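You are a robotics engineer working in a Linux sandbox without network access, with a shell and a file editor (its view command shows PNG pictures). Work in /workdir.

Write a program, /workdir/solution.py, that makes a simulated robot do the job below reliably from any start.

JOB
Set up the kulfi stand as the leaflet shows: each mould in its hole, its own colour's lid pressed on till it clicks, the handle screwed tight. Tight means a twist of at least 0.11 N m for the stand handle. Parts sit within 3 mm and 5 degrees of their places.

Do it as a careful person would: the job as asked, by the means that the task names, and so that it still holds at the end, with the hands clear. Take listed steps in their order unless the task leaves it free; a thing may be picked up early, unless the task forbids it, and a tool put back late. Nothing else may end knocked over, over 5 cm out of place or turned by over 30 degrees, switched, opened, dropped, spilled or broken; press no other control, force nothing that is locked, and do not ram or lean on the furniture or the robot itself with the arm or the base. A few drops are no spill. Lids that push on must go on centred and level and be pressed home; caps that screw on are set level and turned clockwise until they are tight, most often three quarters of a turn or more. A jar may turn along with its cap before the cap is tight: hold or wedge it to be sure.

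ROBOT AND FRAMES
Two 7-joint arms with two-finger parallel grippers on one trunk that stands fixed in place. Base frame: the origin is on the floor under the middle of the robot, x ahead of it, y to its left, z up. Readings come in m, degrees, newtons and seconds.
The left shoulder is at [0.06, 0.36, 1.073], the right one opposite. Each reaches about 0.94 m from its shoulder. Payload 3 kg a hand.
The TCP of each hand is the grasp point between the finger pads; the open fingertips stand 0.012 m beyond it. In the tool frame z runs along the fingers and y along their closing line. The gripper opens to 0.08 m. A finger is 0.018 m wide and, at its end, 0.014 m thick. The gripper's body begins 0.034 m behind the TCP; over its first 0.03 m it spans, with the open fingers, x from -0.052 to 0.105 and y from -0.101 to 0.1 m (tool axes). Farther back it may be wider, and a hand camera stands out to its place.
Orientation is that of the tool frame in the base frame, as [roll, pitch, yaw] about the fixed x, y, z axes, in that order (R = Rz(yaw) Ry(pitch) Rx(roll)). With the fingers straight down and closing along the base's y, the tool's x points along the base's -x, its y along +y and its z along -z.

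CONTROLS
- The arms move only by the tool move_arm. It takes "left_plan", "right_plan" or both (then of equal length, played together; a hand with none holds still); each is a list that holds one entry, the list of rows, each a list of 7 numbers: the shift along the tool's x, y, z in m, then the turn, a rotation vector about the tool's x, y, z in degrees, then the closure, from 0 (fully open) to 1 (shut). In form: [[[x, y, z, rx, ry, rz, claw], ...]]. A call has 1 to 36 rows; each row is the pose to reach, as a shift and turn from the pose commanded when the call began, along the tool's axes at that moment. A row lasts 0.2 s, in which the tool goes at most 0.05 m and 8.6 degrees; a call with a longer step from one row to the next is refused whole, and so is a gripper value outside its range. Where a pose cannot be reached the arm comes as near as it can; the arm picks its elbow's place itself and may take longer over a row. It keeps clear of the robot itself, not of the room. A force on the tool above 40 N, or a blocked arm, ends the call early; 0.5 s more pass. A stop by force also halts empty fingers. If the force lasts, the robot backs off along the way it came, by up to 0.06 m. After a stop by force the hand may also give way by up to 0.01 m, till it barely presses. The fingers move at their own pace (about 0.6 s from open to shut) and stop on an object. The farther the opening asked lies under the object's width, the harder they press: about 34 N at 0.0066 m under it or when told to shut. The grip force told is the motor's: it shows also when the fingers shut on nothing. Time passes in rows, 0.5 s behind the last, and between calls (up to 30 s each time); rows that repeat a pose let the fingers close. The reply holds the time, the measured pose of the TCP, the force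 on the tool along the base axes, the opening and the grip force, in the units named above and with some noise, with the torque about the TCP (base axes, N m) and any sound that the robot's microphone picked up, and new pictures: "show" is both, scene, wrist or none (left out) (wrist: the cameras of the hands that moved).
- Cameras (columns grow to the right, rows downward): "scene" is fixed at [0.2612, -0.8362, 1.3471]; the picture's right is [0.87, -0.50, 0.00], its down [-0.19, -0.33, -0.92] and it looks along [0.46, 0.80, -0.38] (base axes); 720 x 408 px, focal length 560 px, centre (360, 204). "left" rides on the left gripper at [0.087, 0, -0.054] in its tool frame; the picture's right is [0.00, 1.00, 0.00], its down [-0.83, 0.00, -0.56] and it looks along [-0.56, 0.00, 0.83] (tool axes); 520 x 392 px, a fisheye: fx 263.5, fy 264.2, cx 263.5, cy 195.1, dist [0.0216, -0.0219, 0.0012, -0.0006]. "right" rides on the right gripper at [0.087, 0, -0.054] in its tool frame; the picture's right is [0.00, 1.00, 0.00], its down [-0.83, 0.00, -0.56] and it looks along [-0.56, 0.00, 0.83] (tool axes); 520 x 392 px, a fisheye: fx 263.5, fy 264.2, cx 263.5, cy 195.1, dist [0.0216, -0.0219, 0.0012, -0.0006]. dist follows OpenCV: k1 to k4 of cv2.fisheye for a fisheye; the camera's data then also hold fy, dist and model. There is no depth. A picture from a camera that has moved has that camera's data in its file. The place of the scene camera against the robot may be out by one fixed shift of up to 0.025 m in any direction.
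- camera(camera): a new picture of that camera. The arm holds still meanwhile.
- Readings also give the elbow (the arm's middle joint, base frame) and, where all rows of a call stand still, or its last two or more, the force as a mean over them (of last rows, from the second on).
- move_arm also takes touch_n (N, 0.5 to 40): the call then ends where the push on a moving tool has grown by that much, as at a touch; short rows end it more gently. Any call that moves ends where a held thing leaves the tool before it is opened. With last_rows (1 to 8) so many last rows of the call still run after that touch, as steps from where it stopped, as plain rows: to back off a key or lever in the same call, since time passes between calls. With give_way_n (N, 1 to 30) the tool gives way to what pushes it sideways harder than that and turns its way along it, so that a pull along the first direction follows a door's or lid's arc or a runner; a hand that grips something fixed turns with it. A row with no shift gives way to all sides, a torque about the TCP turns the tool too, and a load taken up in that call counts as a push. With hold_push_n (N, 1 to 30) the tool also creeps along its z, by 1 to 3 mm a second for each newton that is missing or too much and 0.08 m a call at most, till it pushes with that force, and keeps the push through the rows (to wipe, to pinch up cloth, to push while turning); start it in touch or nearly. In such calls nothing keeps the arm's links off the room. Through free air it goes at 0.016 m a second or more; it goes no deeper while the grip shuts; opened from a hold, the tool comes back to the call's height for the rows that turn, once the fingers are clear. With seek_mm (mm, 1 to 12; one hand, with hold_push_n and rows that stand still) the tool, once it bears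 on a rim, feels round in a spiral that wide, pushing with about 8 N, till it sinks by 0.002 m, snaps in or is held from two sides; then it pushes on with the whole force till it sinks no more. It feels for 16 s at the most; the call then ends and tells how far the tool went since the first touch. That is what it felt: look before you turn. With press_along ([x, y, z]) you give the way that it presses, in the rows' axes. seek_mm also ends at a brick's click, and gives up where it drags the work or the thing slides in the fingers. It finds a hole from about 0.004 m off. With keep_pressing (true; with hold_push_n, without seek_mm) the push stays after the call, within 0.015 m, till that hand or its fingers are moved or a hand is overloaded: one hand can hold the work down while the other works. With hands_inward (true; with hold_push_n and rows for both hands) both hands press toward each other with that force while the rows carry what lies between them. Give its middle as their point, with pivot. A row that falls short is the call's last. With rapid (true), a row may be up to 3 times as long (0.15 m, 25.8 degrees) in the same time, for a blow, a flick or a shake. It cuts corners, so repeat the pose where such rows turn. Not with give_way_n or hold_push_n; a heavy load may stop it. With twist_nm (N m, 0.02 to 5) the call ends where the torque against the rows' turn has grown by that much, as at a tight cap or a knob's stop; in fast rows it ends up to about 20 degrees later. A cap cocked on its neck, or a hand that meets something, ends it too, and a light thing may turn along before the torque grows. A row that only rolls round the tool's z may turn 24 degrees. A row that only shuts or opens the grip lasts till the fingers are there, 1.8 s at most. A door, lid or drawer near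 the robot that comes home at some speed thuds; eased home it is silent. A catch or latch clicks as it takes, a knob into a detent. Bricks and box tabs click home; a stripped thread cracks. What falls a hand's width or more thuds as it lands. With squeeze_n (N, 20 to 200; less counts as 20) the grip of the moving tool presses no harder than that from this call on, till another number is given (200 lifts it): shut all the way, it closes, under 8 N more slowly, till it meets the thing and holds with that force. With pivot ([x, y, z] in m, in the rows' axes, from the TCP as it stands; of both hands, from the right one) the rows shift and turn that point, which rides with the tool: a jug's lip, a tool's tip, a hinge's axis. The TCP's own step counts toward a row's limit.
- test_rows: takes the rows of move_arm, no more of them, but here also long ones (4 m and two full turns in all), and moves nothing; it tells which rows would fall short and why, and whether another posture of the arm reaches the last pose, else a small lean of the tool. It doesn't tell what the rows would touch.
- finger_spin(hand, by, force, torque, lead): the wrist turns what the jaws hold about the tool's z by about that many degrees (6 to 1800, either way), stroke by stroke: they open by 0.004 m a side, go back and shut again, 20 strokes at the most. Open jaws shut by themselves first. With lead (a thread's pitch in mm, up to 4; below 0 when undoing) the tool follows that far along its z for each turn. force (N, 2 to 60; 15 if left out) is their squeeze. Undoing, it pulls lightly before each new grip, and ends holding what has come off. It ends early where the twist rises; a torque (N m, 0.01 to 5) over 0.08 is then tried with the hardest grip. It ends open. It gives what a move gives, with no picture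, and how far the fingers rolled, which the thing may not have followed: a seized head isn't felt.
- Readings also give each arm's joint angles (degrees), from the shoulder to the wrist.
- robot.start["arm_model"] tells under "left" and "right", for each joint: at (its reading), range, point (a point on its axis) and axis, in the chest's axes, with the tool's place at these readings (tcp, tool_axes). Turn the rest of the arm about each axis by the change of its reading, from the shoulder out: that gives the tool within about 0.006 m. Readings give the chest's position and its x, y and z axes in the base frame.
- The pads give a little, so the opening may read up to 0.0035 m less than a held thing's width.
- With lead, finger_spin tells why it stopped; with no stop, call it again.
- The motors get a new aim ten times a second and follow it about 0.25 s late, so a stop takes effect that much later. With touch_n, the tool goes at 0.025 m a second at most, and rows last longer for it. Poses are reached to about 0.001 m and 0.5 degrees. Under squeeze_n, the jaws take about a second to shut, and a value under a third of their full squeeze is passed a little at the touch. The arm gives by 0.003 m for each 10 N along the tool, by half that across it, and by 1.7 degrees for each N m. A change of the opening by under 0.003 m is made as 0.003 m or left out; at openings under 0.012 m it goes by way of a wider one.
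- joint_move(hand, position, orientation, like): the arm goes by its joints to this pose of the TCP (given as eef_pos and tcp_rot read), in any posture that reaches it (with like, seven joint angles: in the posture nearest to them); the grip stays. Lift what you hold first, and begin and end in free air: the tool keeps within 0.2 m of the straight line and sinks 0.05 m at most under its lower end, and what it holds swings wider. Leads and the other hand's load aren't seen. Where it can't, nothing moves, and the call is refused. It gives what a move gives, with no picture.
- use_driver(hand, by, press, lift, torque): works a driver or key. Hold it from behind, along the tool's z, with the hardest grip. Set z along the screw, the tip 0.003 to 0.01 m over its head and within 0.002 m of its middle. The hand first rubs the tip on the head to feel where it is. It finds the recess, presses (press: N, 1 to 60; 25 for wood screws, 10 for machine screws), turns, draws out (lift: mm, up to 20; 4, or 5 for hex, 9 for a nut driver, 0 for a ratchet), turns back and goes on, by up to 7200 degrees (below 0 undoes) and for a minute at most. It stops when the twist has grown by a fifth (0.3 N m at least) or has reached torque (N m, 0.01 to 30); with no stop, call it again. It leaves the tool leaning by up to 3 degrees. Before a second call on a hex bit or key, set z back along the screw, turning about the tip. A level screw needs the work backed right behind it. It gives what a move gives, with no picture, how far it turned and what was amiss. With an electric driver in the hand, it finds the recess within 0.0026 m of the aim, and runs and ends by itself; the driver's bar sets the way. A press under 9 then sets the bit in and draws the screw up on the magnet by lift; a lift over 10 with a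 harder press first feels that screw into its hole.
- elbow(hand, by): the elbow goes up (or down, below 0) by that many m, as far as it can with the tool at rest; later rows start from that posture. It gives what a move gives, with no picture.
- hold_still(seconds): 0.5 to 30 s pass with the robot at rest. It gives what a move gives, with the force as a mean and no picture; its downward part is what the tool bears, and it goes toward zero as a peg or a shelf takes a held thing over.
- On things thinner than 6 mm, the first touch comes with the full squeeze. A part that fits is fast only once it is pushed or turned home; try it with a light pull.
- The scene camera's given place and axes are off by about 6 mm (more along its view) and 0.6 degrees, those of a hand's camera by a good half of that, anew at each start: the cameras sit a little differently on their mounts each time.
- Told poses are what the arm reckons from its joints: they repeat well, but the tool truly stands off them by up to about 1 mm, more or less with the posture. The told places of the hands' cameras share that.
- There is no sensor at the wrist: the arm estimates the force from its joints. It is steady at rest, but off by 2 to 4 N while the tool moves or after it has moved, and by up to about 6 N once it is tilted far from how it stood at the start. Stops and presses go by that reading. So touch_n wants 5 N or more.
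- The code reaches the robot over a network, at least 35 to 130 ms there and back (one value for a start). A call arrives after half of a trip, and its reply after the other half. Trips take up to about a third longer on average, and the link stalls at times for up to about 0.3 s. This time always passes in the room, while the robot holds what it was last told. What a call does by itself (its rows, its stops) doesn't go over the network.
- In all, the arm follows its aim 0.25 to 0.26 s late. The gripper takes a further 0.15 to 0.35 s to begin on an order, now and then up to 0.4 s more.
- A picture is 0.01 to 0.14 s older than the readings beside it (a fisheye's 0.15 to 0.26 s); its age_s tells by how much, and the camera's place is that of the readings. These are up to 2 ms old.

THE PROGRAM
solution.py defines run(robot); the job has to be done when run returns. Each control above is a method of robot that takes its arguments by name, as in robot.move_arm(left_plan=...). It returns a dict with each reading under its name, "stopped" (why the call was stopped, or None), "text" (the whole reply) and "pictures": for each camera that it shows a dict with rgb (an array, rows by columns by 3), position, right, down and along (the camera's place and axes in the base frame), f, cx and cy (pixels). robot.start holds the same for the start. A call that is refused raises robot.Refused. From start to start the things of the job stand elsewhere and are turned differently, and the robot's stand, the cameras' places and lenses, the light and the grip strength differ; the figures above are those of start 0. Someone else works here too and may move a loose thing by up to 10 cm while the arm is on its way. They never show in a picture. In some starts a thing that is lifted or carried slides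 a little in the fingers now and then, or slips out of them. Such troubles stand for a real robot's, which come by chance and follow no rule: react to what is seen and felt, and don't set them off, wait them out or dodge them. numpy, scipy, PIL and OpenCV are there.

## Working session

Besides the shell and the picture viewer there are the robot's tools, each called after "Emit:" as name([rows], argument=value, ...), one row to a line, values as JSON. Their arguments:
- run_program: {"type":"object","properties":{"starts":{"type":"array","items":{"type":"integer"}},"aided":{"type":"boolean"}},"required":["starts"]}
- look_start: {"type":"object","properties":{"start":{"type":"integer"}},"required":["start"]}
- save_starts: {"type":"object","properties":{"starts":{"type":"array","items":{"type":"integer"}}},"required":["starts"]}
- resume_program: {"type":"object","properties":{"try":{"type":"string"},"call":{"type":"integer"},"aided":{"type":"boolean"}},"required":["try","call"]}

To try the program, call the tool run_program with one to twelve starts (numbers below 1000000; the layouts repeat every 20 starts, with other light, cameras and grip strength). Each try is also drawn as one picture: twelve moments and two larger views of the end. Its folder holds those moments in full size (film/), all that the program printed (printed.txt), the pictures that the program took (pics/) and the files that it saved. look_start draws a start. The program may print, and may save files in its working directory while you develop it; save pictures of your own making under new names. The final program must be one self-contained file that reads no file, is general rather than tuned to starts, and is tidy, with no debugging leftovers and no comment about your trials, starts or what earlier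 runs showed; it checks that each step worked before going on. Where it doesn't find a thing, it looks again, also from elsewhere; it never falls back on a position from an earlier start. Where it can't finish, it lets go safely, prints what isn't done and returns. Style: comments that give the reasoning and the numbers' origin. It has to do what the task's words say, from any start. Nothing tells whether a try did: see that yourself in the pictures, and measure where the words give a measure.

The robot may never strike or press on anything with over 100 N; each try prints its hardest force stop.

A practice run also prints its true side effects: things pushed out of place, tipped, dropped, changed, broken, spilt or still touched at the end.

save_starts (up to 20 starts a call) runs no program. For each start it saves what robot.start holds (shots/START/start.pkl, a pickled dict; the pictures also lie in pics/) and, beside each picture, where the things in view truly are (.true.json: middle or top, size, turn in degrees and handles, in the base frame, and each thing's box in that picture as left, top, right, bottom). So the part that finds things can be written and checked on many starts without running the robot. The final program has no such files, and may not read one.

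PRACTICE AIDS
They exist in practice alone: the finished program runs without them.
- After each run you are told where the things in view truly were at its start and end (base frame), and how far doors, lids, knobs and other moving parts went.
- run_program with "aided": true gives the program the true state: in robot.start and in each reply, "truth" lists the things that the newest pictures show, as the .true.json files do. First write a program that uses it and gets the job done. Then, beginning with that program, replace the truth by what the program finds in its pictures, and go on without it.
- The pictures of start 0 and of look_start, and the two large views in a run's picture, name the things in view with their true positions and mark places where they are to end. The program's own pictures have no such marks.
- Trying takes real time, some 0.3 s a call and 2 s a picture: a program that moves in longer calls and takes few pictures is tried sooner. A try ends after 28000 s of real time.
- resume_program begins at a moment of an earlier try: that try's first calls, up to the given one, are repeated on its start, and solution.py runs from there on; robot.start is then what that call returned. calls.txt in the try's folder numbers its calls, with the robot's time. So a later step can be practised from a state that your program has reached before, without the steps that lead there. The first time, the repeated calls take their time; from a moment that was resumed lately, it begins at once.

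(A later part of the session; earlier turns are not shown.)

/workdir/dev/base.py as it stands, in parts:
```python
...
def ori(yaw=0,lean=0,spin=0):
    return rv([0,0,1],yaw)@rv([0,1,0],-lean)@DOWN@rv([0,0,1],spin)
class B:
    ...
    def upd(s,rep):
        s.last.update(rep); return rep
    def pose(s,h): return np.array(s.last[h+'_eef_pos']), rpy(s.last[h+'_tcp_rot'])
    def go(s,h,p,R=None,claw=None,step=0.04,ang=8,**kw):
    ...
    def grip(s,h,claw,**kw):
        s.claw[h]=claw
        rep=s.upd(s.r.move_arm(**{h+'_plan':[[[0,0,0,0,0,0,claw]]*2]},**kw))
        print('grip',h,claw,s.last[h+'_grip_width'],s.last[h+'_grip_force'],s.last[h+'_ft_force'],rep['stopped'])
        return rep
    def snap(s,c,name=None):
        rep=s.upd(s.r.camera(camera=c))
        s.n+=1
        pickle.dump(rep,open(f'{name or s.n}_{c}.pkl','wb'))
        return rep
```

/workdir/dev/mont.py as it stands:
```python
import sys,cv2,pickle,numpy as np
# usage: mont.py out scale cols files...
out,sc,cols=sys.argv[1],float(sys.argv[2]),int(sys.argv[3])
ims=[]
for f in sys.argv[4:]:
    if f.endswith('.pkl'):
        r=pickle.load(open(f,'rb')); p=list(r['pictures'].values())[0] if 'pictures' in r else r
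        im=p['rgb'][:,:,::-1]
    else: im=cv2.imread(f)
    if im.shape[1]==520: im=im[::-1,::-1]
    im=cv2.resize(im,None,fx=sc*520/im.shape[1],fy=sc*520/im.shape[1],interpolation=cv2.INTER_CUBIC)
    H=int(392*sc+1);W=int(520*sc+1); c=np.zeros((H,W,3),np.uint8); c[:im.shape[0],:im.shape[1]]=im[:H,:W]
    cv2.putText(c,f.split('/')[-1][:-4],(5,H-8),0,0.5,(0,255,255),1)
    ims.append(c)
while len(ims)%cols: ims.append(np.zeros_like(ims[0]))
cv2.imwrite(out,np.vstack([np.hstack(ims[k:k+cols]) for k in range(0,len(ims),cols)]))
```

Emit:
run_program(starts=[0], aided=true)

```text
start 0: the program ran to its end; ended at 63 s after 69 calls; force stops 1, the hardest at 41 N; side effects: none; picture: runs/004_start0/film.png
truly, at the start (base frame, m): kulfi stand middle [0.744, -0.002, 0.907], turned -90.0 degrees; green kulfi mould middle [0.783, 0.31, 0.882], turned -88.0 degrees; orange kulfi mould middle [0.783, 0.23, 0.882], turned -88.0 degrees; pink kulfi mould middle [0.783, 0.15, 0.882], turned -88.0 degrees; green kulfi mould middle [0.772, -0.274, 0.882], turned -87.0 degrees; orange kulfi mould middle [0.772, -0.354, 0.882], turned -87.0 degrees; pink kulfi mould middle [0.772, -0.194, 0.882], turned -87.0 degrees; green mould lid middle [0.678, 0.15, 0.873], turned 180.0 degrees; orange mould lid middle [0.678, 0.31, 0.873], turned 180.0 degrees; pink mould lid middle [0.678, 0.23, 0.873], turned 180.0 degrees; green mould lid middle [0.668, -0.274, 0.873], turned -180.0 degrees; orange mould lid middle [0.668, -0.354, 0.873], turned -180.0 degrees; pink mould lid middle [0.668, -0.194, 0.873], turned -180.0 degrees; stand handle middle [0.764, -0.475, 0.902], turned -178.0 degrees; grey tray middle [0.73, -0.274, 0.866], turned -90.0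 degrees; blue tray middle [0.74, 0.23, 0.866], turned -90.0 degrees
truly, at the end (base frame, m): kulfi stand middle [0.744, -0.002, 0.907], turned -90.0 degrees; green kulfi mould middle [0.783, 0.31, 0.882], turned -88.0 degrees; orange kulfi mould middle [0.783, 0.23, 0.882], turned -88.0 degrees; pink kulfi mould middle [0.783, 0.15, 0.882], turned -88.0 degrees; green kulfi mould middle [0.772, -0.274, 0.882], turned -87.0 degrees; orange kulfi mould middle [0.772, -0.354, 0.882], turned -87.0 degrees; pink kulfi mould middle [0.797, 0.029, 0.916], turned 85.0 degrees; green mould lid middle [0.678, 0.15, 0.873], turned 180.0 degrees; orange mould lid middle [0.678, 0.31, 0.873], turned 180.0 degrees; pink mould lid middle [0.797, 0.029, 0.955], turned 160.0 degrees; green mould lid middle [0.668, -0.274, 0.873], turned -180.0 degrees; orange mould lid middle [0.668, -0.354, 0.873], turned -180.0 degrees; pink mould lid middle [0.668, -0.194, 0.873], turned -180.0 degrees; stand handle middle [0.764, -0.475, 0.902], turned -178.0 degrees; kulfi stand leaflet middle [0.955, -0.02, 0.993], turned -90.0 degrees; blue tray middle [0.74, 0.23, 0.866], turned -90.0 degrees
truly, parts that move: kitchen scale tare button slides from 0 (shut) to 2 (open) mm: -0 at the start, -0 to -0 on the way, -0 at the end
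p None q [36.5, 47.5, -18.3, 68.1, 15.3, 51.3, -2.5] F [1.4, -0.8, 1.4] w 0.0456
[]
go left [0.796 0.028 0.97 ] err [ 0.   0.3 -0.1] 0.38 stop None q [36.4, 47.7, -18.2, 68.2, 15.5, 51.2, -2.3] F [0.5, -1.4, -0.8] w 0.0456
[]
go left [0.796 0.028 0.968] err [ 0.1 -0.3 -0.8] 0.45 stop None q [36.5, 48.2, -18.4, 67.5, 15.1, 51.8, -1.9] F [-0.9, -0.9, -0.1] w 0.0456
[]
go left [0.796 0.028 0.966] err [-0.1  0.2  0.4] 0.41 stop None q [36.2, 47.9, -17.9, 68.3, 15.6, 50.8, -2.8] F [0.7, -1.8, -0.8] w 0.0456
[]
go left [0.796 0.028 0.964] err [0.5 0.1 0.7] 0.39 stop None q [36.6, 48.0, -18.3, 68.4, 15.2, 50.5, -2.1] F [0.8, -0.6, 1.1] w 0.0456
[]
go left [0.796 0.028 0.962] err [0.3 0.4 2.6] 0.32 stop None q [36.2, 48.1, -17.9, 68.2, 15.5, 50.9, -2.8] F [1.6, -1.5, 6.2] w 0.0456
[]
go left [0.796 0.028 0.96 ] err [0.4 0.  4.5] 0.4 stop None q [36.6, 48.3, -18.3, 68.0, 15.0, 51.0, -1.9] F [-0.5, 0.5, 12.1] w 0.0456
[]
go left [0.796 0.028 0.958] err [ 0.1 -0.2  5.4] 0.62 stop None q [36.3, 47.9, -17.8, 68.9, 15.4, 49.7, -2.6] F [0.4, 0.6, 18.7] w 0.0456
['heard: snap']
go left [0.796 0.028 0.956] err [ 0.4 -0.3  6.2] 0.32 stop None q [36.3, 48.3, -17.9, 68.3, 15.2, 50.3, -2.4] F [-1.0, 0.9, 26.8] w 0.0456
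[]
go left [0.796 0.028 0.954] err [ 1.4 -0.2  1.2] 0.2 stop stopped in row 1 (left hand): the force on the tool passed its limit at 41 N (the readings are from after the stop); the commanded pose is now the measured one q [35.9, 49.0, -17.5, 67.7, 15.1, 50.6, -2.3] F [1.1, -1.0, 3.1] w 0.0459
['stops so far: 1, the hardest at 41 N', 'stopped in row 1 (left hand): the force on the tool passed its limit at 41 N (the readings are from after the stop); the commanded pose is now the measured one']
TRUE {'name': 'pink mould lid', 'centre': [0.797, 0.029, 0.955], 'size': [0.046, 0.046, 0.018], 'yaw': 160.0, 'tilt': 0, 'foot_top_z': [0.946, 0.964]}
TRUE {'name': 'kulfi stand', 'centre': [0.744, -0.002, 0.907], 'size': [0.178, 0.178, 0.094], 'yaw': -90.0, 'tilt': 0, 'foot_top_z': [0.86, 0.954]}
grip left 0.3 0.0559 0.1 [1.4, -0.1, 3.9] None
go left [0.796 0.028 1.012] err [-1.  -0.3 -0.7] 0.3 stop None q [35.9, 45.6, -17.9, 65.3, 13.8, 56.3, -1.4] F [1.2, -1.2, -1.1] w 0.0559
TRUE {'name': 'pink mould lid', 'centre': [0.797, 0.029, 0.955], 'size': [0.046, 0.046, 0.018], 'yaw': 160.0, 'tilt': 0, 'foot_top_z': [0.946, 0.964]}
TRUE {'name': 'kulfi stand', 'centre': [0.744, -0.002, 0.907], 'size': [0.178, 0.178, 0.094], 'yaw': -90.0, 'tilt': 0, 'foot_top_z': [0.86, 0.954]}
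```

```bash
cd /workdir; cd runs/004_start0; grep -v -E '^(left_|right_|chest|time|\[\])' printed.txt | cut -c1-230 | head -70; ls *.pkl; python3 ../../dev/mont.py ../../v/a.png 1.0 3 1_*.pkl 2_*.pkl 4_*.pkl 5_*.pkl 6_*.pkl 7_*.pkl 8_*.pkl 9_*.pkl 10_*.pkl 11_*.pkl 13_*.pkl 14_*.pkl;  python3 ../../dev/mont.py ../../v/b.png 1.0 3 15_*.pkl 16_*.pkl 17_*.pkl 18_*.pkl 19_*.pkl 20_*.pkl 21_*.pkl 22_*.pkl 23_*.pkl; grep -h leaflet -A0 /workdir/shots/*/pics/*.true.json | wc -l
```

```text
go left [0.55 0.25 1.15] err [ 0.   0.  -0.2] 0.14 stop None q [8.4, -10.5, 3.9, 118.7, 0.9, 71.8, 11.8] F [0.2, -0.8, 0.0] w 0.0799
go right [ 0.768  -0.194   0.9653] err [-0.3  0.3 -0.6] 0.22 stop None q [10.5, 32.5, 3.7, 90.7, -5.8, 47.5, 17.0] F [-1.2, 1.0, 0.5] w 0.056
go right [ 0.7819 -0.194   0.8866] err [ 0.5 -0.1  0.4] 0.18 stop None q [10.7, 41.4, 3.1, 88.0, -6.3, 41.1, 17.2] F [-1.2, 0.1, 1.1] w 0.056
grip right 1 0.033 34.2 [-1.0, 0.0, 0.1] None
go right [ 0.7619 -0.194   0.9866] err [-0.1 -0.2 -1.1] 0.13 stop None q [10.8, 29.9, 3.6, 91.7, -5.6, 48.8, 17.0] F [-0.9, 0.4, -1.1] w 0.033
TRUE {'name': 'pink kulfi mould', 'centre': [0.751, -0.194, 0.98], 'size': [0.046, 0.046, 0.088], 'yaw': -87.0, 'tilt': 81, 'foot_top_z': [0.945, 1.015]}
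go right [ 0.654 -0.122  1.07 ] err [-0.1 -0.4  0.3] 0.17 stop None q [1.5, 6.6, 19.6, 118.4, 14.4, 33.2, -34.9] F [1.7, 1.5, 0.4] w 0.033
go right [ 0.704 -0.002  1.06 ] err [0.4 0.8 0.6] 0.52 stop None q [-8.5, 32.1, 36.0, 93.3, 46.9, 47.9, -99.2] F [-0.9, 1.5, 0.5] w 0.033
right joints allow a turn about the tool's z of: [220.0, -160.0]
TRUE {'name': 'pink kulfi mould', 'centre': [0.704, -0.004, 1.049], 'size': [0.046, 0.046, 0.088], 'yaw': 13.0, 'tilt': 35, 'foot_top_z': [0.997, 1.101]}
mouth [0.70482106 0.02109467 1.08546246] ax [-0.00368881 -0.58211745 -0.81309635]
lean 50.59988986582589
go left [0.7052 0.0799 1.1676] err [0.7 0.5 0.5] 0.28 stop None q [9.7, 19.3, 3.6, 88.4, 52.5, 68.8, -96.0] F [0.2, -3.3, 0.4] w 0.064
go left [0.705  0.045  1.1188] err [-0.8  0.7 -0.6] 0.47 stop None q [11.9, 22.0, 5.4, 91.4, 54.3, 61.8, -98.0] F [0.4, -2.8, -0.6] w 0.064
go left [0.7048 0.0217 1.0863] err [ 0.9 -0.7 -0.1] 0.12 stop None q [13.4, 25.2, 6.6, 91.1, 55.1, 58.4, -99.4] F [-0.6, -2.8, -0.5] w 0.064
left joints allow a turn about the tool's z of: [110.0, -220.0]
grip left 1 0.0335 34.1 [-3.7, -1.3, 0.1] None
left joints allow a turn about the tool's z of: [110.0, -220.0]
grip right 0.2 0.0638 0.0 [1.5, 2.2, 0.6] None
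right joints allow a turn about the tool's z of: [220.0, -160.0]
go right [ 0.7051 -0.0671  1.1064] err [-0.9  0.5 -0.3] 0.32 stop None q [-15.5, 25.4, 35.7, 95.3, 47.9, 56.4, -99.7] F [-0.3, 2.0, 1.6] w 0.0638
TRUE {'name': 'pink kulfi mould', 'centre': [0.706, -0.005, 1.049], 'size': [0.046, 0.046, 0.088], 'yaw': 12.0, 'tilt': 35, 'foot_top_z': [0.997, 1.101]}
go right [ 0.55 -0.3   1.1 ] err [ 0.5 -0.9  1.5] 0.57 stop None q [-23.4, -12.3, 28.6, 126.1, 6.0, 64.4, 2.3] F [1.1, 1.5, -0.7] w 0.0638
go left [0.766 0.028 1.047] err [-0.3 -0.1  0.6] 0.52 stop None q [41.4, 38.0, -22.5, 73.9, 14.5, 55.8, -1.8] F [0.9, -1.6, -2.6] w 0.0346
go left [0.796 0.028 1.047] err [ 0.2  0.2 -0.6] 0.29 stop None q [37.3, 45.2, -21.2, 61.6, 15.9, 60.8, -1.8] F [1.6, -0.1, -0.5] w 0.0346
TRUE {'name': 'pink kulfi mould', 'centre': [0.797, 0.029, 1.001], 'size': [0.046, 0.046, 0.088], 'yaw': 86.0, 'tilt': 0, 'foot_top_z': [0.957, 1.046]}
go left [0.796 0.028 0.982] err [ 0.2 -0.3  0.6] 0.25 stop None q [37.2, 47.4, -19.7, 67.1, 16.6, 53.1, -3.1] F [-0.6, 0.2, 0.9] w 0.0346
TRUE {'name': 'pink kulfi mould', 'centre': [0.797, 0.028, 0.937], 'size': [0.046, 0.046, 0.088], 'yaw': 85.0, 'tilt': 0, 'foot_top_z': [0.893, 0.981]}
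go left [0.796 0.028 0.954] err [0.2 0.  7.4] 0.28 stop stopped in row 8 (left hand): the force on the tool changed by as much as was asked; the commanded pose now lies on the row's line, as far along as the tool got q [37.2, 48.4
left joints allow a turn about the tool's z of: [230.0, -130.0]
stopped in row 8 (left hand): the force on the tool changed by as much as was asked; the commanded pose now lies on the row's line, as far along as the tool got
TRUE {'name': 'pink kulfi mould', 'centre': [0.797, 0.029, 0.916], 'size': [0.046, 0.046, 0.088], 'yaw': 85.0, 'tilt': 0, 'foot_top_z': [0.872, 0.96]}
TRUE {'name': 'kulfi stand', 'centre': [0.744, -0.002, 0.907], 'size': [0.178, 0.178, 0.094], 'yaw': -90.0, 'tilt': 0, 'foot_top_z': [0.86, 0.954]}
grip left 0.4 0.0476 0.2 [1.3, -1.0, -1.0] None
left joints allow a turn about the tool's z of: [230.0, -130.0]
go left [0.796 0.028 1.012] err [ 0.   0.2 -0.2] 0.5 stop None q [36.7, 46.0, -19.5, 64.8, 15.6, 56.7, -2.1] F [-0.1, -2.5, -1.8] w 0.0476
TRUE {'name': 'pink kulfi mould', 'centre': [0.797, 0.029, 0.916], 'size': [0.046, 0.046, 0.088], 'yaw': 85.0, 'tilt': 0, 'foot_top_z': [0.872, 0.96]}
TRUE {'name': 'kulfi stand', 'centre': [0.744, -0.002, 0.907], 'size': [0.178, 0.178, 0.094], 'yaw': -90.0, 'tilt': 0, 'foot_top_z': [0.86, 0.954]}
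go left [0.678 0.23  1.012] err [-0.1 -1.2  0.2] 0.39 stop None q [42.5, 13.1, -30.9, 117.6, 5.2, 36.2, 9.1] F [0.4, 0.2, 0.5] w 0.0636
go left [0.678 0.23  0.942] err [-1.1  0.7 -0.1] 0.42 stop None q [41.4, 20.2, -29.5, 119.8, 12.7, 28.6, 4.5] F [0.2, -2.3, -0.3] w 0.0636
go left [0.678 0.23  0.882] err [ 0.9  0.2 -0.5] 0.36 stop None q [37.3, 27.1, -24.4, 120.0, 17.9, 21.2, 0.7] F [0.8, -1.8, -1.2] w 0.0636
grip left 1 0.0456 34.6 [0.5, -0.4, -0.8] None
go left [0.678 0.23  1.007] err [0.4 0.7 0.4] 0.36 stop None q [42.7, 13.7, -31.4, 117.5, 6.4, 36.4, 8.6] F [-0.3, -0.4, -0.6] w 0.0456
TRUE {'name': 'pink mould lid', 'centre': [0.677, 0.231, 0.999], 'size': [0.046, 0.046, 0.018], 'yaw': -180.0, 'tilt': 0, 'foot_top_z': [0.99, 1.008]}
go left [0.796 0.028 1.002] err [-1.2 -0.3  0.3] 0.28 stop None q [36.9, 45.9, -19.1, 66.6, 15.0, 54.5, -2.2] F [0.5, 0.0, -0.6] w 0.0456
TRUE {'name': 'pink mould lid', 'centre': [0.794, 0.028, 0.994], 'size': [0.046, 0.046, 0.018], 'yaw': 160.0, 'tilt': 0, 'foot_top_z': [0.985, 1.003]}
go left [0.796 0.028 0.987] err [ 0.2 -0.4 -0.1] 0.5 stop None q [36.3, 47.2, -18.4, 66.3, 15.5, 53.9, -2.5] F [0.1, -1.6, -0.3] w 0.0456
TRUE {'name': 'pink mould lid', 'centre': [0.796, 0.028, 0.978], 'size': [0.046, 0.046, 0.018], 'yaw': 160.0, 'tilt': 1, 'foot_top_z': [0.969, 0.987]}
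go left [0.796 0.028 0.984] err [ 0.3 -0.1  0.5] 0.36 stop None q [36.7, 46.9, -18.7, 67.4, 15.2, 52.6, -2.4] F [1.6, -2.1, -0.5] w 0.0456
go left [0.796 0.028 0.982] err [-0.8  0.5 -0.2] 0.45 stop None q [36.7, 47.2, -18.8, 67.2, 15.0, 53.1, -1.8] F [-1.1, 0.0, -0.6] w 0.0456
go left [0.796 0.028 0.98 ] err [ 0.4 -0.5  0.1] 0.36 stop None q [36.6, 47.2, -18.5, 67.6, 15.2, 52.1, -2.4] F [-0.6, -1.3, 0.6] w 0.0456
go left [0.796 0.028 0.978] err [-0.7  0.   0.3] 0.53 stop None q [36.3, 47.4, -18.2, 67.3, 15.5, 52.8, -2.6] F [-0.1, -0.5, -1.0] w 0.0456
go left [0.796 0.028 0.976] err [ 1.1  0.6 -0.1] 0.48 stop None q [36.6, 47.6, -18.6, 67.5, 15.2, 51.9, -1.9] F [0.0, -0.4, 0.3] w 0.0456
go left [0.796 0.028 0.974] err [-0.8 -0.7 -0.6] 0.39 stop None q [36.6, 47.7, -18.4, 67.5, 15.1, 52.3, -2.3] F [1.3, -0.3, -0.8] w 0.0456
go left [0.796 0.028 0.972] err [ 0.  -0.2  0.6] 0.28 stop None q [36.5, 47.5, -18.3, 68.1, 15.3, 51.3, -2.5] F [1.4, -0.8, 1.4] w 0.0456
go left [0.796 0.028 0.97 ] err [ 0.   0.3 -0.1] 0.38 stop None q [36.4, 47.7, -18.2, 68.2, 15.5, 51.2, -2.3] F [0.5, -1.4, -0.8] w 0.0456
go left [0.796 0.028 0.968] err [ 0.1 -0.3 -0.8] 0.45 stop None q [36.5, 48.2, -18.4, 67.5, 15.1, 51.8, -1.9] F [-0.9, -0.9, -0.1] w 0.0456
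go left [0.796 0.028 0.966] err [-0.1  0.2  0.4] 0.41 stop None q [36.2, 47.9, -17.9, 68.3, 15.6, 50.8, -2.8] F [0.7, -1.8, -0.8] w 0.0456
go left [0.796 0.028 0.964] err [0.5 0.1 0.7] 0.39 stop None q [36.6, 48.0, -18.3, 68.4, 15.2, 50.5, -2.1] F [0.8, -0.6, 1.1] w 0.0456
go left [0.796 0.028 0.962] err [0.3 0.4 2.6] 0.32 stop None q [36.2, 48.1, -17.9, 68.2, 15.5, 50.9, -2.8] F [1.6, -1.5, 6.2] w 0.0456
go left [0.796 0.028 0.96 ] err [0.4 0.  4.5] 0.4 stop None q [36.6, 48.3, -18.3, 68.0, 15.0, 51.0, -1.9] F [-0.5, 0.5, 12.1] w 0.0456
go left [0.796 0.028 0.958] err [ 0.1 -0.2  5.4] 0.62 stop None q [36.3, 47.9, -17.8, 68.9, 15.4, 49.7, -2.6] F [0.4, 0.6, 18.7] w 0.0456
['heard: snap']
go left [0.796 0.028 0.956] err [ 0.4 -0.3  6.2] 0.32 stop None q [36.3, 48.3, -17.9, 68.3, 15.2, 50.3, -2.4] F [-1.0, 0.9, 26.8] w 0.0456
go left [0.796 0.028 0.954] err [ 1.4 -0.2  1.2] 0.2 stop stopped in row 1 (left hand): the force on the tool passed its limit at 41 N (the readings are from after the stop); the commanded pose is now the measured one q [35.9, 49.
['stops so far: 1, the hardest at 41 N', 'stopped in row 1 (left hand): the force on the tool passed its limit at 41 N (the readings are from after the stop); the commanded pose is now the measured one']
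TRUE {'name': 'pink mould lid', 'centre': [0.797, 0.029, 0.955], 'size': [0.046, 0.046, 0.018], 'yaw': 160.0, 'tilt': 0, 'foot_top_z': [0.946, 0.964]}
TRUE {'name': 'kulfi stand', 'centre': [0.744, -0.002, 0.907], 'size': [0.178, 0.178, 0.094], 'yaw': -90.0, 'tilt': 0, 'foot_top_z': [0.86, 0.954]}
grip left 0.3 0.0559 0.1 [1.4, -0.1, 3.9] None
go left [0.796 0.028 1.012] err [-1.  -0.3 -0.7] 0.3 stop None q [35.9, 45.6, -17.9, 65.3, 13.8, 56.3, -1.4] F [1.2, -1.2, -1.1] w 0.0559
10_left.pkl
11_left.pkl
12_scene.pkl
13_left.pkl
14_left.pkl
15_left.pkl
16_scene.pkl
17_left.pkl
18_left.pkl
19_left.pkl
1_right.pkl
20_left.pkl
21_left.pkl
22_left.pkl
23_left.pkl
24_scene.pkl
2_right.pkl
3_right.pkl
4_right.pkl
5_left.pkl
6_scene.pkl
7_left.pkl
8_right.pkl
9_scene.pkl
0
```

View /workdir/v/a.png

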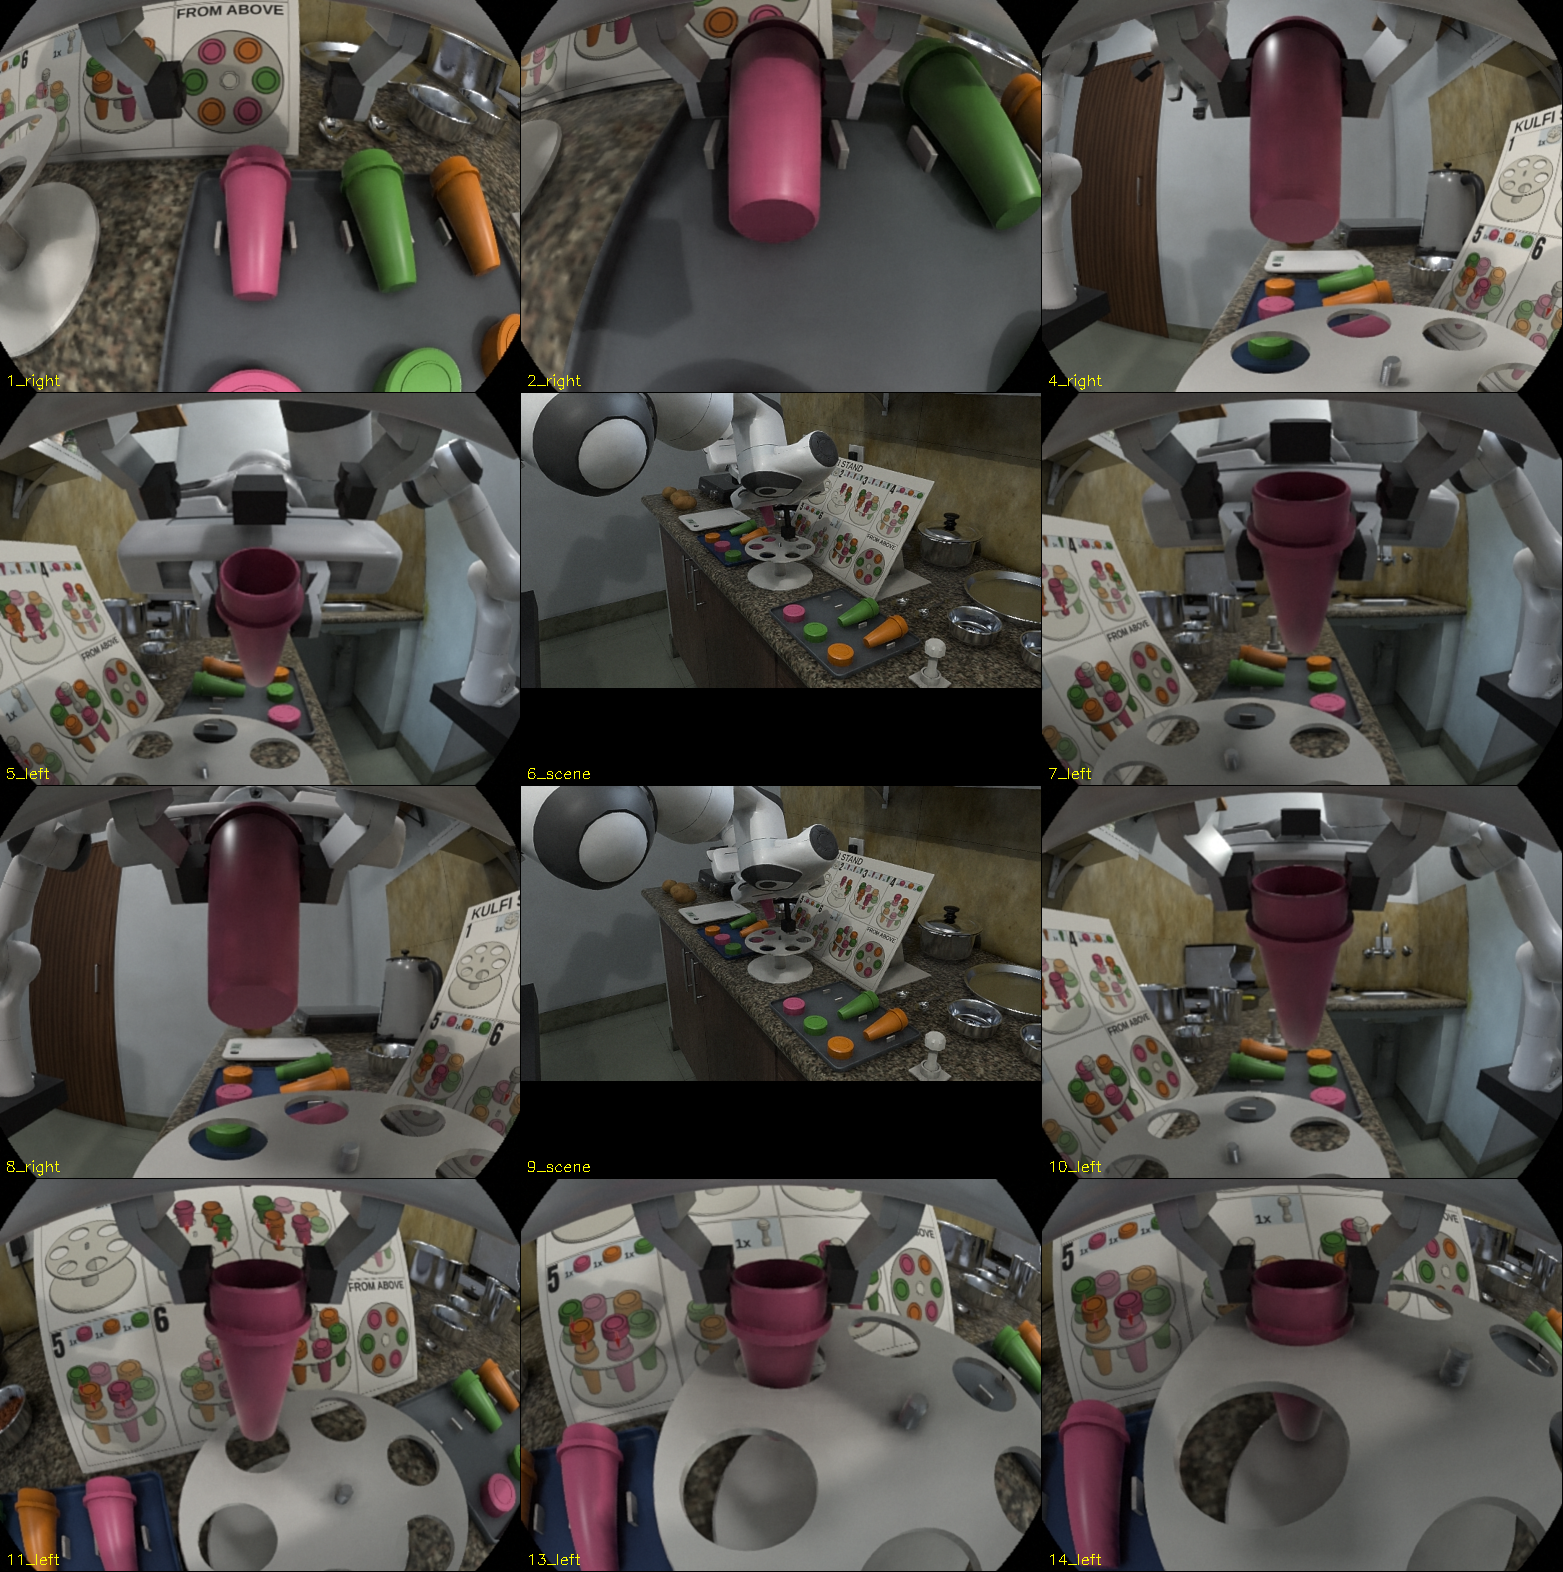

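View /workdir/v/b.png

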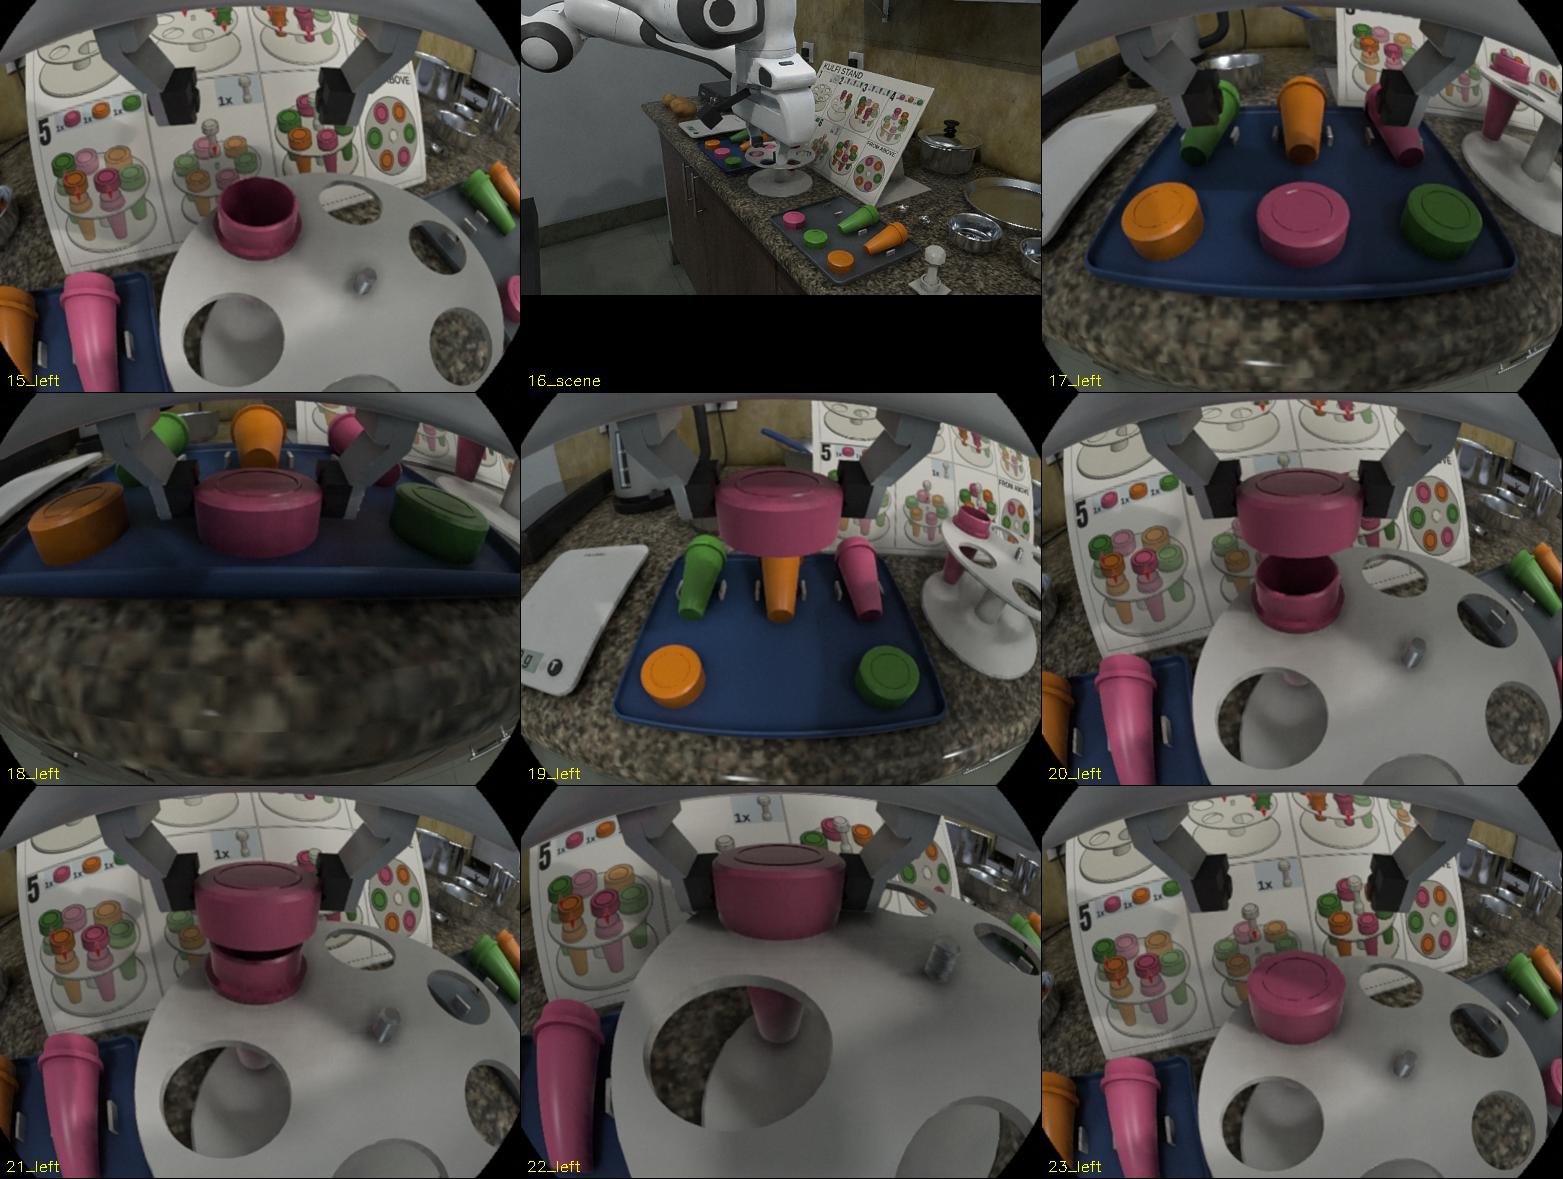

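```bash
cd /workdir && cat > dev/e3.py <<'EOF'
def thing(b,name,near):
    L=[t for t in b.last['truth'] if t['name']==name]
    return min(L,key=lambda t:np.linalg.norm(np.array(t['centre'][:2])-near[:2]))
def tr(b,name,near=(0,0,0)):
    try: print('TRUE',thing(b,name,np.array(near)))
    except Exception as e: print('no truth',name)
def extra(r): print([l for l in r['text'].split('\n') if not l.startswith(('left_','chest','right_e','right_j'))])
def run(robot):
    b=B(robot)
    st=thing(b,'kulfi stand',np.array([0.7,0,0])); S=np.array(st['centre']); S[2]=0.942
    m=thing(b,'stand handle',np.array([0.7,-0.3,0])); M=np.array(m['centre']); M[2]=0.932
    b.go('left',[0.55,0.35,1.15],ori())
    b.go('right',M+[0,0,0.12],ori(),claw=0.3); b.snap('right')
    b.go('right',M+[0,0,0.05],ori(),claw=0.3); b.snap('right')
    b.go('right',M,step=0.02); b.grip('right',1); b.snap('right')
    b.go('right',M+[0,0,0.13]); b.snap('right'); tr(b,'stand handle')
    b.go('right',[0.6,-0.3,1.1],ori(-60,-60+120));b.snap('scene'); b.snap('left');
    b.go('right',S+[0,0,0.12],ori()); b.snap('right'); tr(b,'stand handle')
    b.go('right',S+[0,0,0.085],ori()); b.snap('right'); tr(b,'stand handle')
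    r=b.go('right',S+[0,0,0.06],ori(),step=0.003,touch_n=5); extra(r); b.snap('right'); b.snap('scene'); tr(b,'stand handle'); tr(b,'kulfi stand')
    for k in range(8):
        r=b.upd(robot.finger_spin(hand='right',by=200,force=20,torque=0.15,lead=1.5)); extra(r); print(b.last['right_eef_pos'])
        b.snap('right'); tr(b,'stand handle'); tr(b,'kulfi stand')
    p,R=b.pose('right')
    b.go('right',p+[0,0,0.06],claw=0.2); b.snap('right');b.snap('scene'); tr(b,'stand handle'); tr(b,'kulfi stand')
EOF
cat dev/base.py dev/e3.py > solution.py
```

```text
(no output)
```

Emit:
run_program(starts=[13], aided=true)

```text
start 13: the program ran to its end; ended at 178 s after 39 calls; force stops 0; side effects: none; picture: runs/005_start13/film.png
truly, at the start (base frame, m): kulfi stand middle [0.636, -0.032, 0.907], turned -89.0 degrees; green kulfi mould middle [0.683, 0.31, 0.882], turned -88.0 degrees; orange kulfi mould middle [0.683, 0.23, 0.882], turned -88.0 degrees; pink kulfi mould middle [0.683, 0.15, 0.882], turned -88.0 degrees; green kulfi mould middle [0.682, -0.27, 0.882], turned -88.0 degrees; orange kulfi mould middle [0.682, -0.35, 0.882], turned -88.0 degrees; pink kulfi mould middle [0.682, -0.19, 0.882], turned -88.0 degrees; green mould lid middle [0.578, 0.15, 0.873], turned 180.0 degrees; orange mould lid middle [0.578, 0.31, 0.873], turned 180.0 degrees; pink mould lid middle [0.578, 0.23, 0.873], turned 180.0 degrees; green mould lid middle [0.578, -0.27, 0.873], turned 180.0 degrees; orange mould lid middle [0.578, -0.35, 0.873], turned 180.0 degrees; pink mould lid middle [0.578, -0.19, 0.873], turned 180.0 degrees; stand handle middle [0.628, -0.478, 0.902], turned -177.0 degrees; grey tray middle [0.64, -0.27, 0.866], turned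 -90.0 degrees; blue tray middle [0.64, 0.23, 0.866], turned -90.0 degrees
truly, at the end (base frame, m): kulfi stand middle [0.631, -0.034, 0.907], turned 112.0 degrees; green kulfi mould middle [0.683, 0.31, 0.882], turned -88.0 degrees; orange kulfi mould middle [0.683, 0.23, 0.882], turned -88.0 degrees; pink kulfi mould middle [0.683, 0.15, 0.882], turned -88.0 degrees; green kulfi mould middle [0.682, -0.27, 0.882], turned -88.0 degrees; orange kulfi mould middle [0.682, -0.35, 0.882], turned -88.0 degrees; pink kulfi mould middle [0.682, -0.19, 0.882], turned -88.0 degrees; green mould lid middle [0.578, 0.15, 0.873], turned 180.0 degrees; orange mould lid middle [0.578, 0.31, 0.873], turned 180.0 degrees; pink mould lid middle [0.578, 0.23, 0.873], turned 180.0 degrees; green mould lid middle [0.578, -0.27, 0.873], turned 180.0 degrees; orange mould lid middle [0.578, -0.35, 0.873], turned 180.0 degrees; pink mould lid middle [0.578, -0.19, 0.873], turned 180.0 degrees; stand handle middle [0.631, -0.034, 0.98], turned 26.0 degrees; kulfi stand leaflet middle [0.855, -0.02, 0.993], turned -90.0 degrees; kitchen scale tare button middle [0.564, 0.425, 0.879], slid to -0.0 (shut 0.0, open 0.002)
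truly, parts that move: kitchen scale tare button slides from 0 (shut) to 2 (open) mm: -0 at the start, -0 to -0 on the way, -0 at the end
{'name': 'stand handle', 'centre': [0.633, -0.033, 0.98], 'size': [0.032, 0.032, 0.075], 'yaw': -97.0, 'tilt': 0, 'foot_top_z': [0.943, 1.018]}
TRUE {'name': 'kulfi stand', 'centre': [0.633, -0.033, 0.907], 'size': [0.178, 0.178, 0.094], 'yaw': -113.0, 'tilt': 0, 'foot_top_z': [0.86, 0.954]}
['time: 136.8', 'right_tcp_rot: [179.8, -0.5, -120.1]', 'right_ft_force: [1.0, -1.2, -0.3]', 'right_mean force: [0.98, -1.08, -0.3]', 'right_ft_torque: [0.28, 0.14, -0.14]', 'right_grip_width: 0.0483', 'right_grip_force: 0.1', 'fingers rolled: 200.0', 'strokes: 3']
[0.6328, -0.0322, 1.0098]
TRUE {'name': 'stand handle', 'centre': [0.632, -0.032, 0.98], 'size': [0.032, 0.032, 0.075], 'yaw': 65.0, 'tilt': 0, 'foot_top_z': [0.942, 1.017]}
TRUE {'name': 'kulfi stand', 'centre': [0.632, -0.032, 0.907], 'size': [0.178, 0.178, 0.094], 'yaw': 150.0, 'tilt': 0, 'foot_top_z': [0.86, 0.954]}
['time: 156.8', 'right_tcp_rot: [-179.9, -0.7, -140.3]', 'right_ft_force: [-0.8, 0.2, 0.2]', 'right_mean force: [-0.92, 0.19, 0.36]', 'right_ft_torque: [0.09, -0.11, -0.11]', 'right_grip_width: 0.0483', 'right_grip_force: 0.1', 'fingers rolled: 200.0', 'strokes: 3']
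[0.6323, -0.0333, 1.0097]
TRUE {'name': 'stand handle', 'centre': [0.633, -0.033, 0.98], 'size': [0.032, 0.032, 0.075], 'yaw': -135.0, 'tilt': 0, 'foot_top_z': [0.942, 1.017]}
TRUE {'name': 'kulfi stand', 'centre': [0.633, -0.033, 0.907], 'size': [0.178, 0.178, 0.094], 'yaw': -49.0, 'tilt': 0, 'foot_top_z': [0.86, 0.954]}
['time: 176.3', 'right_tcp_rot: [179.8, -0.4, -160.1]', 'right_ft_force: [1.5, -0.3, -0.1]', 'right_mean force: [1.47, -0.23, -0.03]', 'right_ft_torque: [0.24, 0.08, -0.09]', 'right_grip_width: 0.0483', 'right_grip_force: 0.0', 'fingers rolled: 200.0', 'strokes: 3']
[0.6312, -0.0335, 1.0097]
TRUE {'name': 'stand handle', 'centre': [0.631, -0.034, 0.98], 'size': [0.032, 0.032, 0.075], 'yaw': 26.0, 'tilt': 0, 'foot_top_z': [0.942, 1.017]}
TRUE {'name': 'kulfi stand', 'centre': [0.631, -0.034, 0.907], 'size': [0.178, 0.178, 0.094], 'yaw': 112.0, 'tilt': 0, 'foot_top_z': [0.86, 0.954]}
go right [ 0.6312 -0.0335  1.0697] err [ 0.3  0.6 -0.2] 0.36 stop None q [19.5, 20.4, 12.1, 91.5, -4.3, 69.3, 12.5] F [0.6, 0.6, 0.5] w 0.0642
TRUE {'name': 'stand handle', 'centre': [0.631, -0.034, 0.98], 'size': [0.032, 0.032, 0.075], 'yaw': 26.0, 'tilt': 0, 'foot_top_z': [0.942, 1.017]}
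TRUE {'name': 'kulfi stand', 'centre': [0.631, -0.034, 0.907], 'size': [0.178, 0.178, 0.094], 'yaw': 112.0, 'tilt': 0, 'foot_top_z': [0.86, 0.954]}
```

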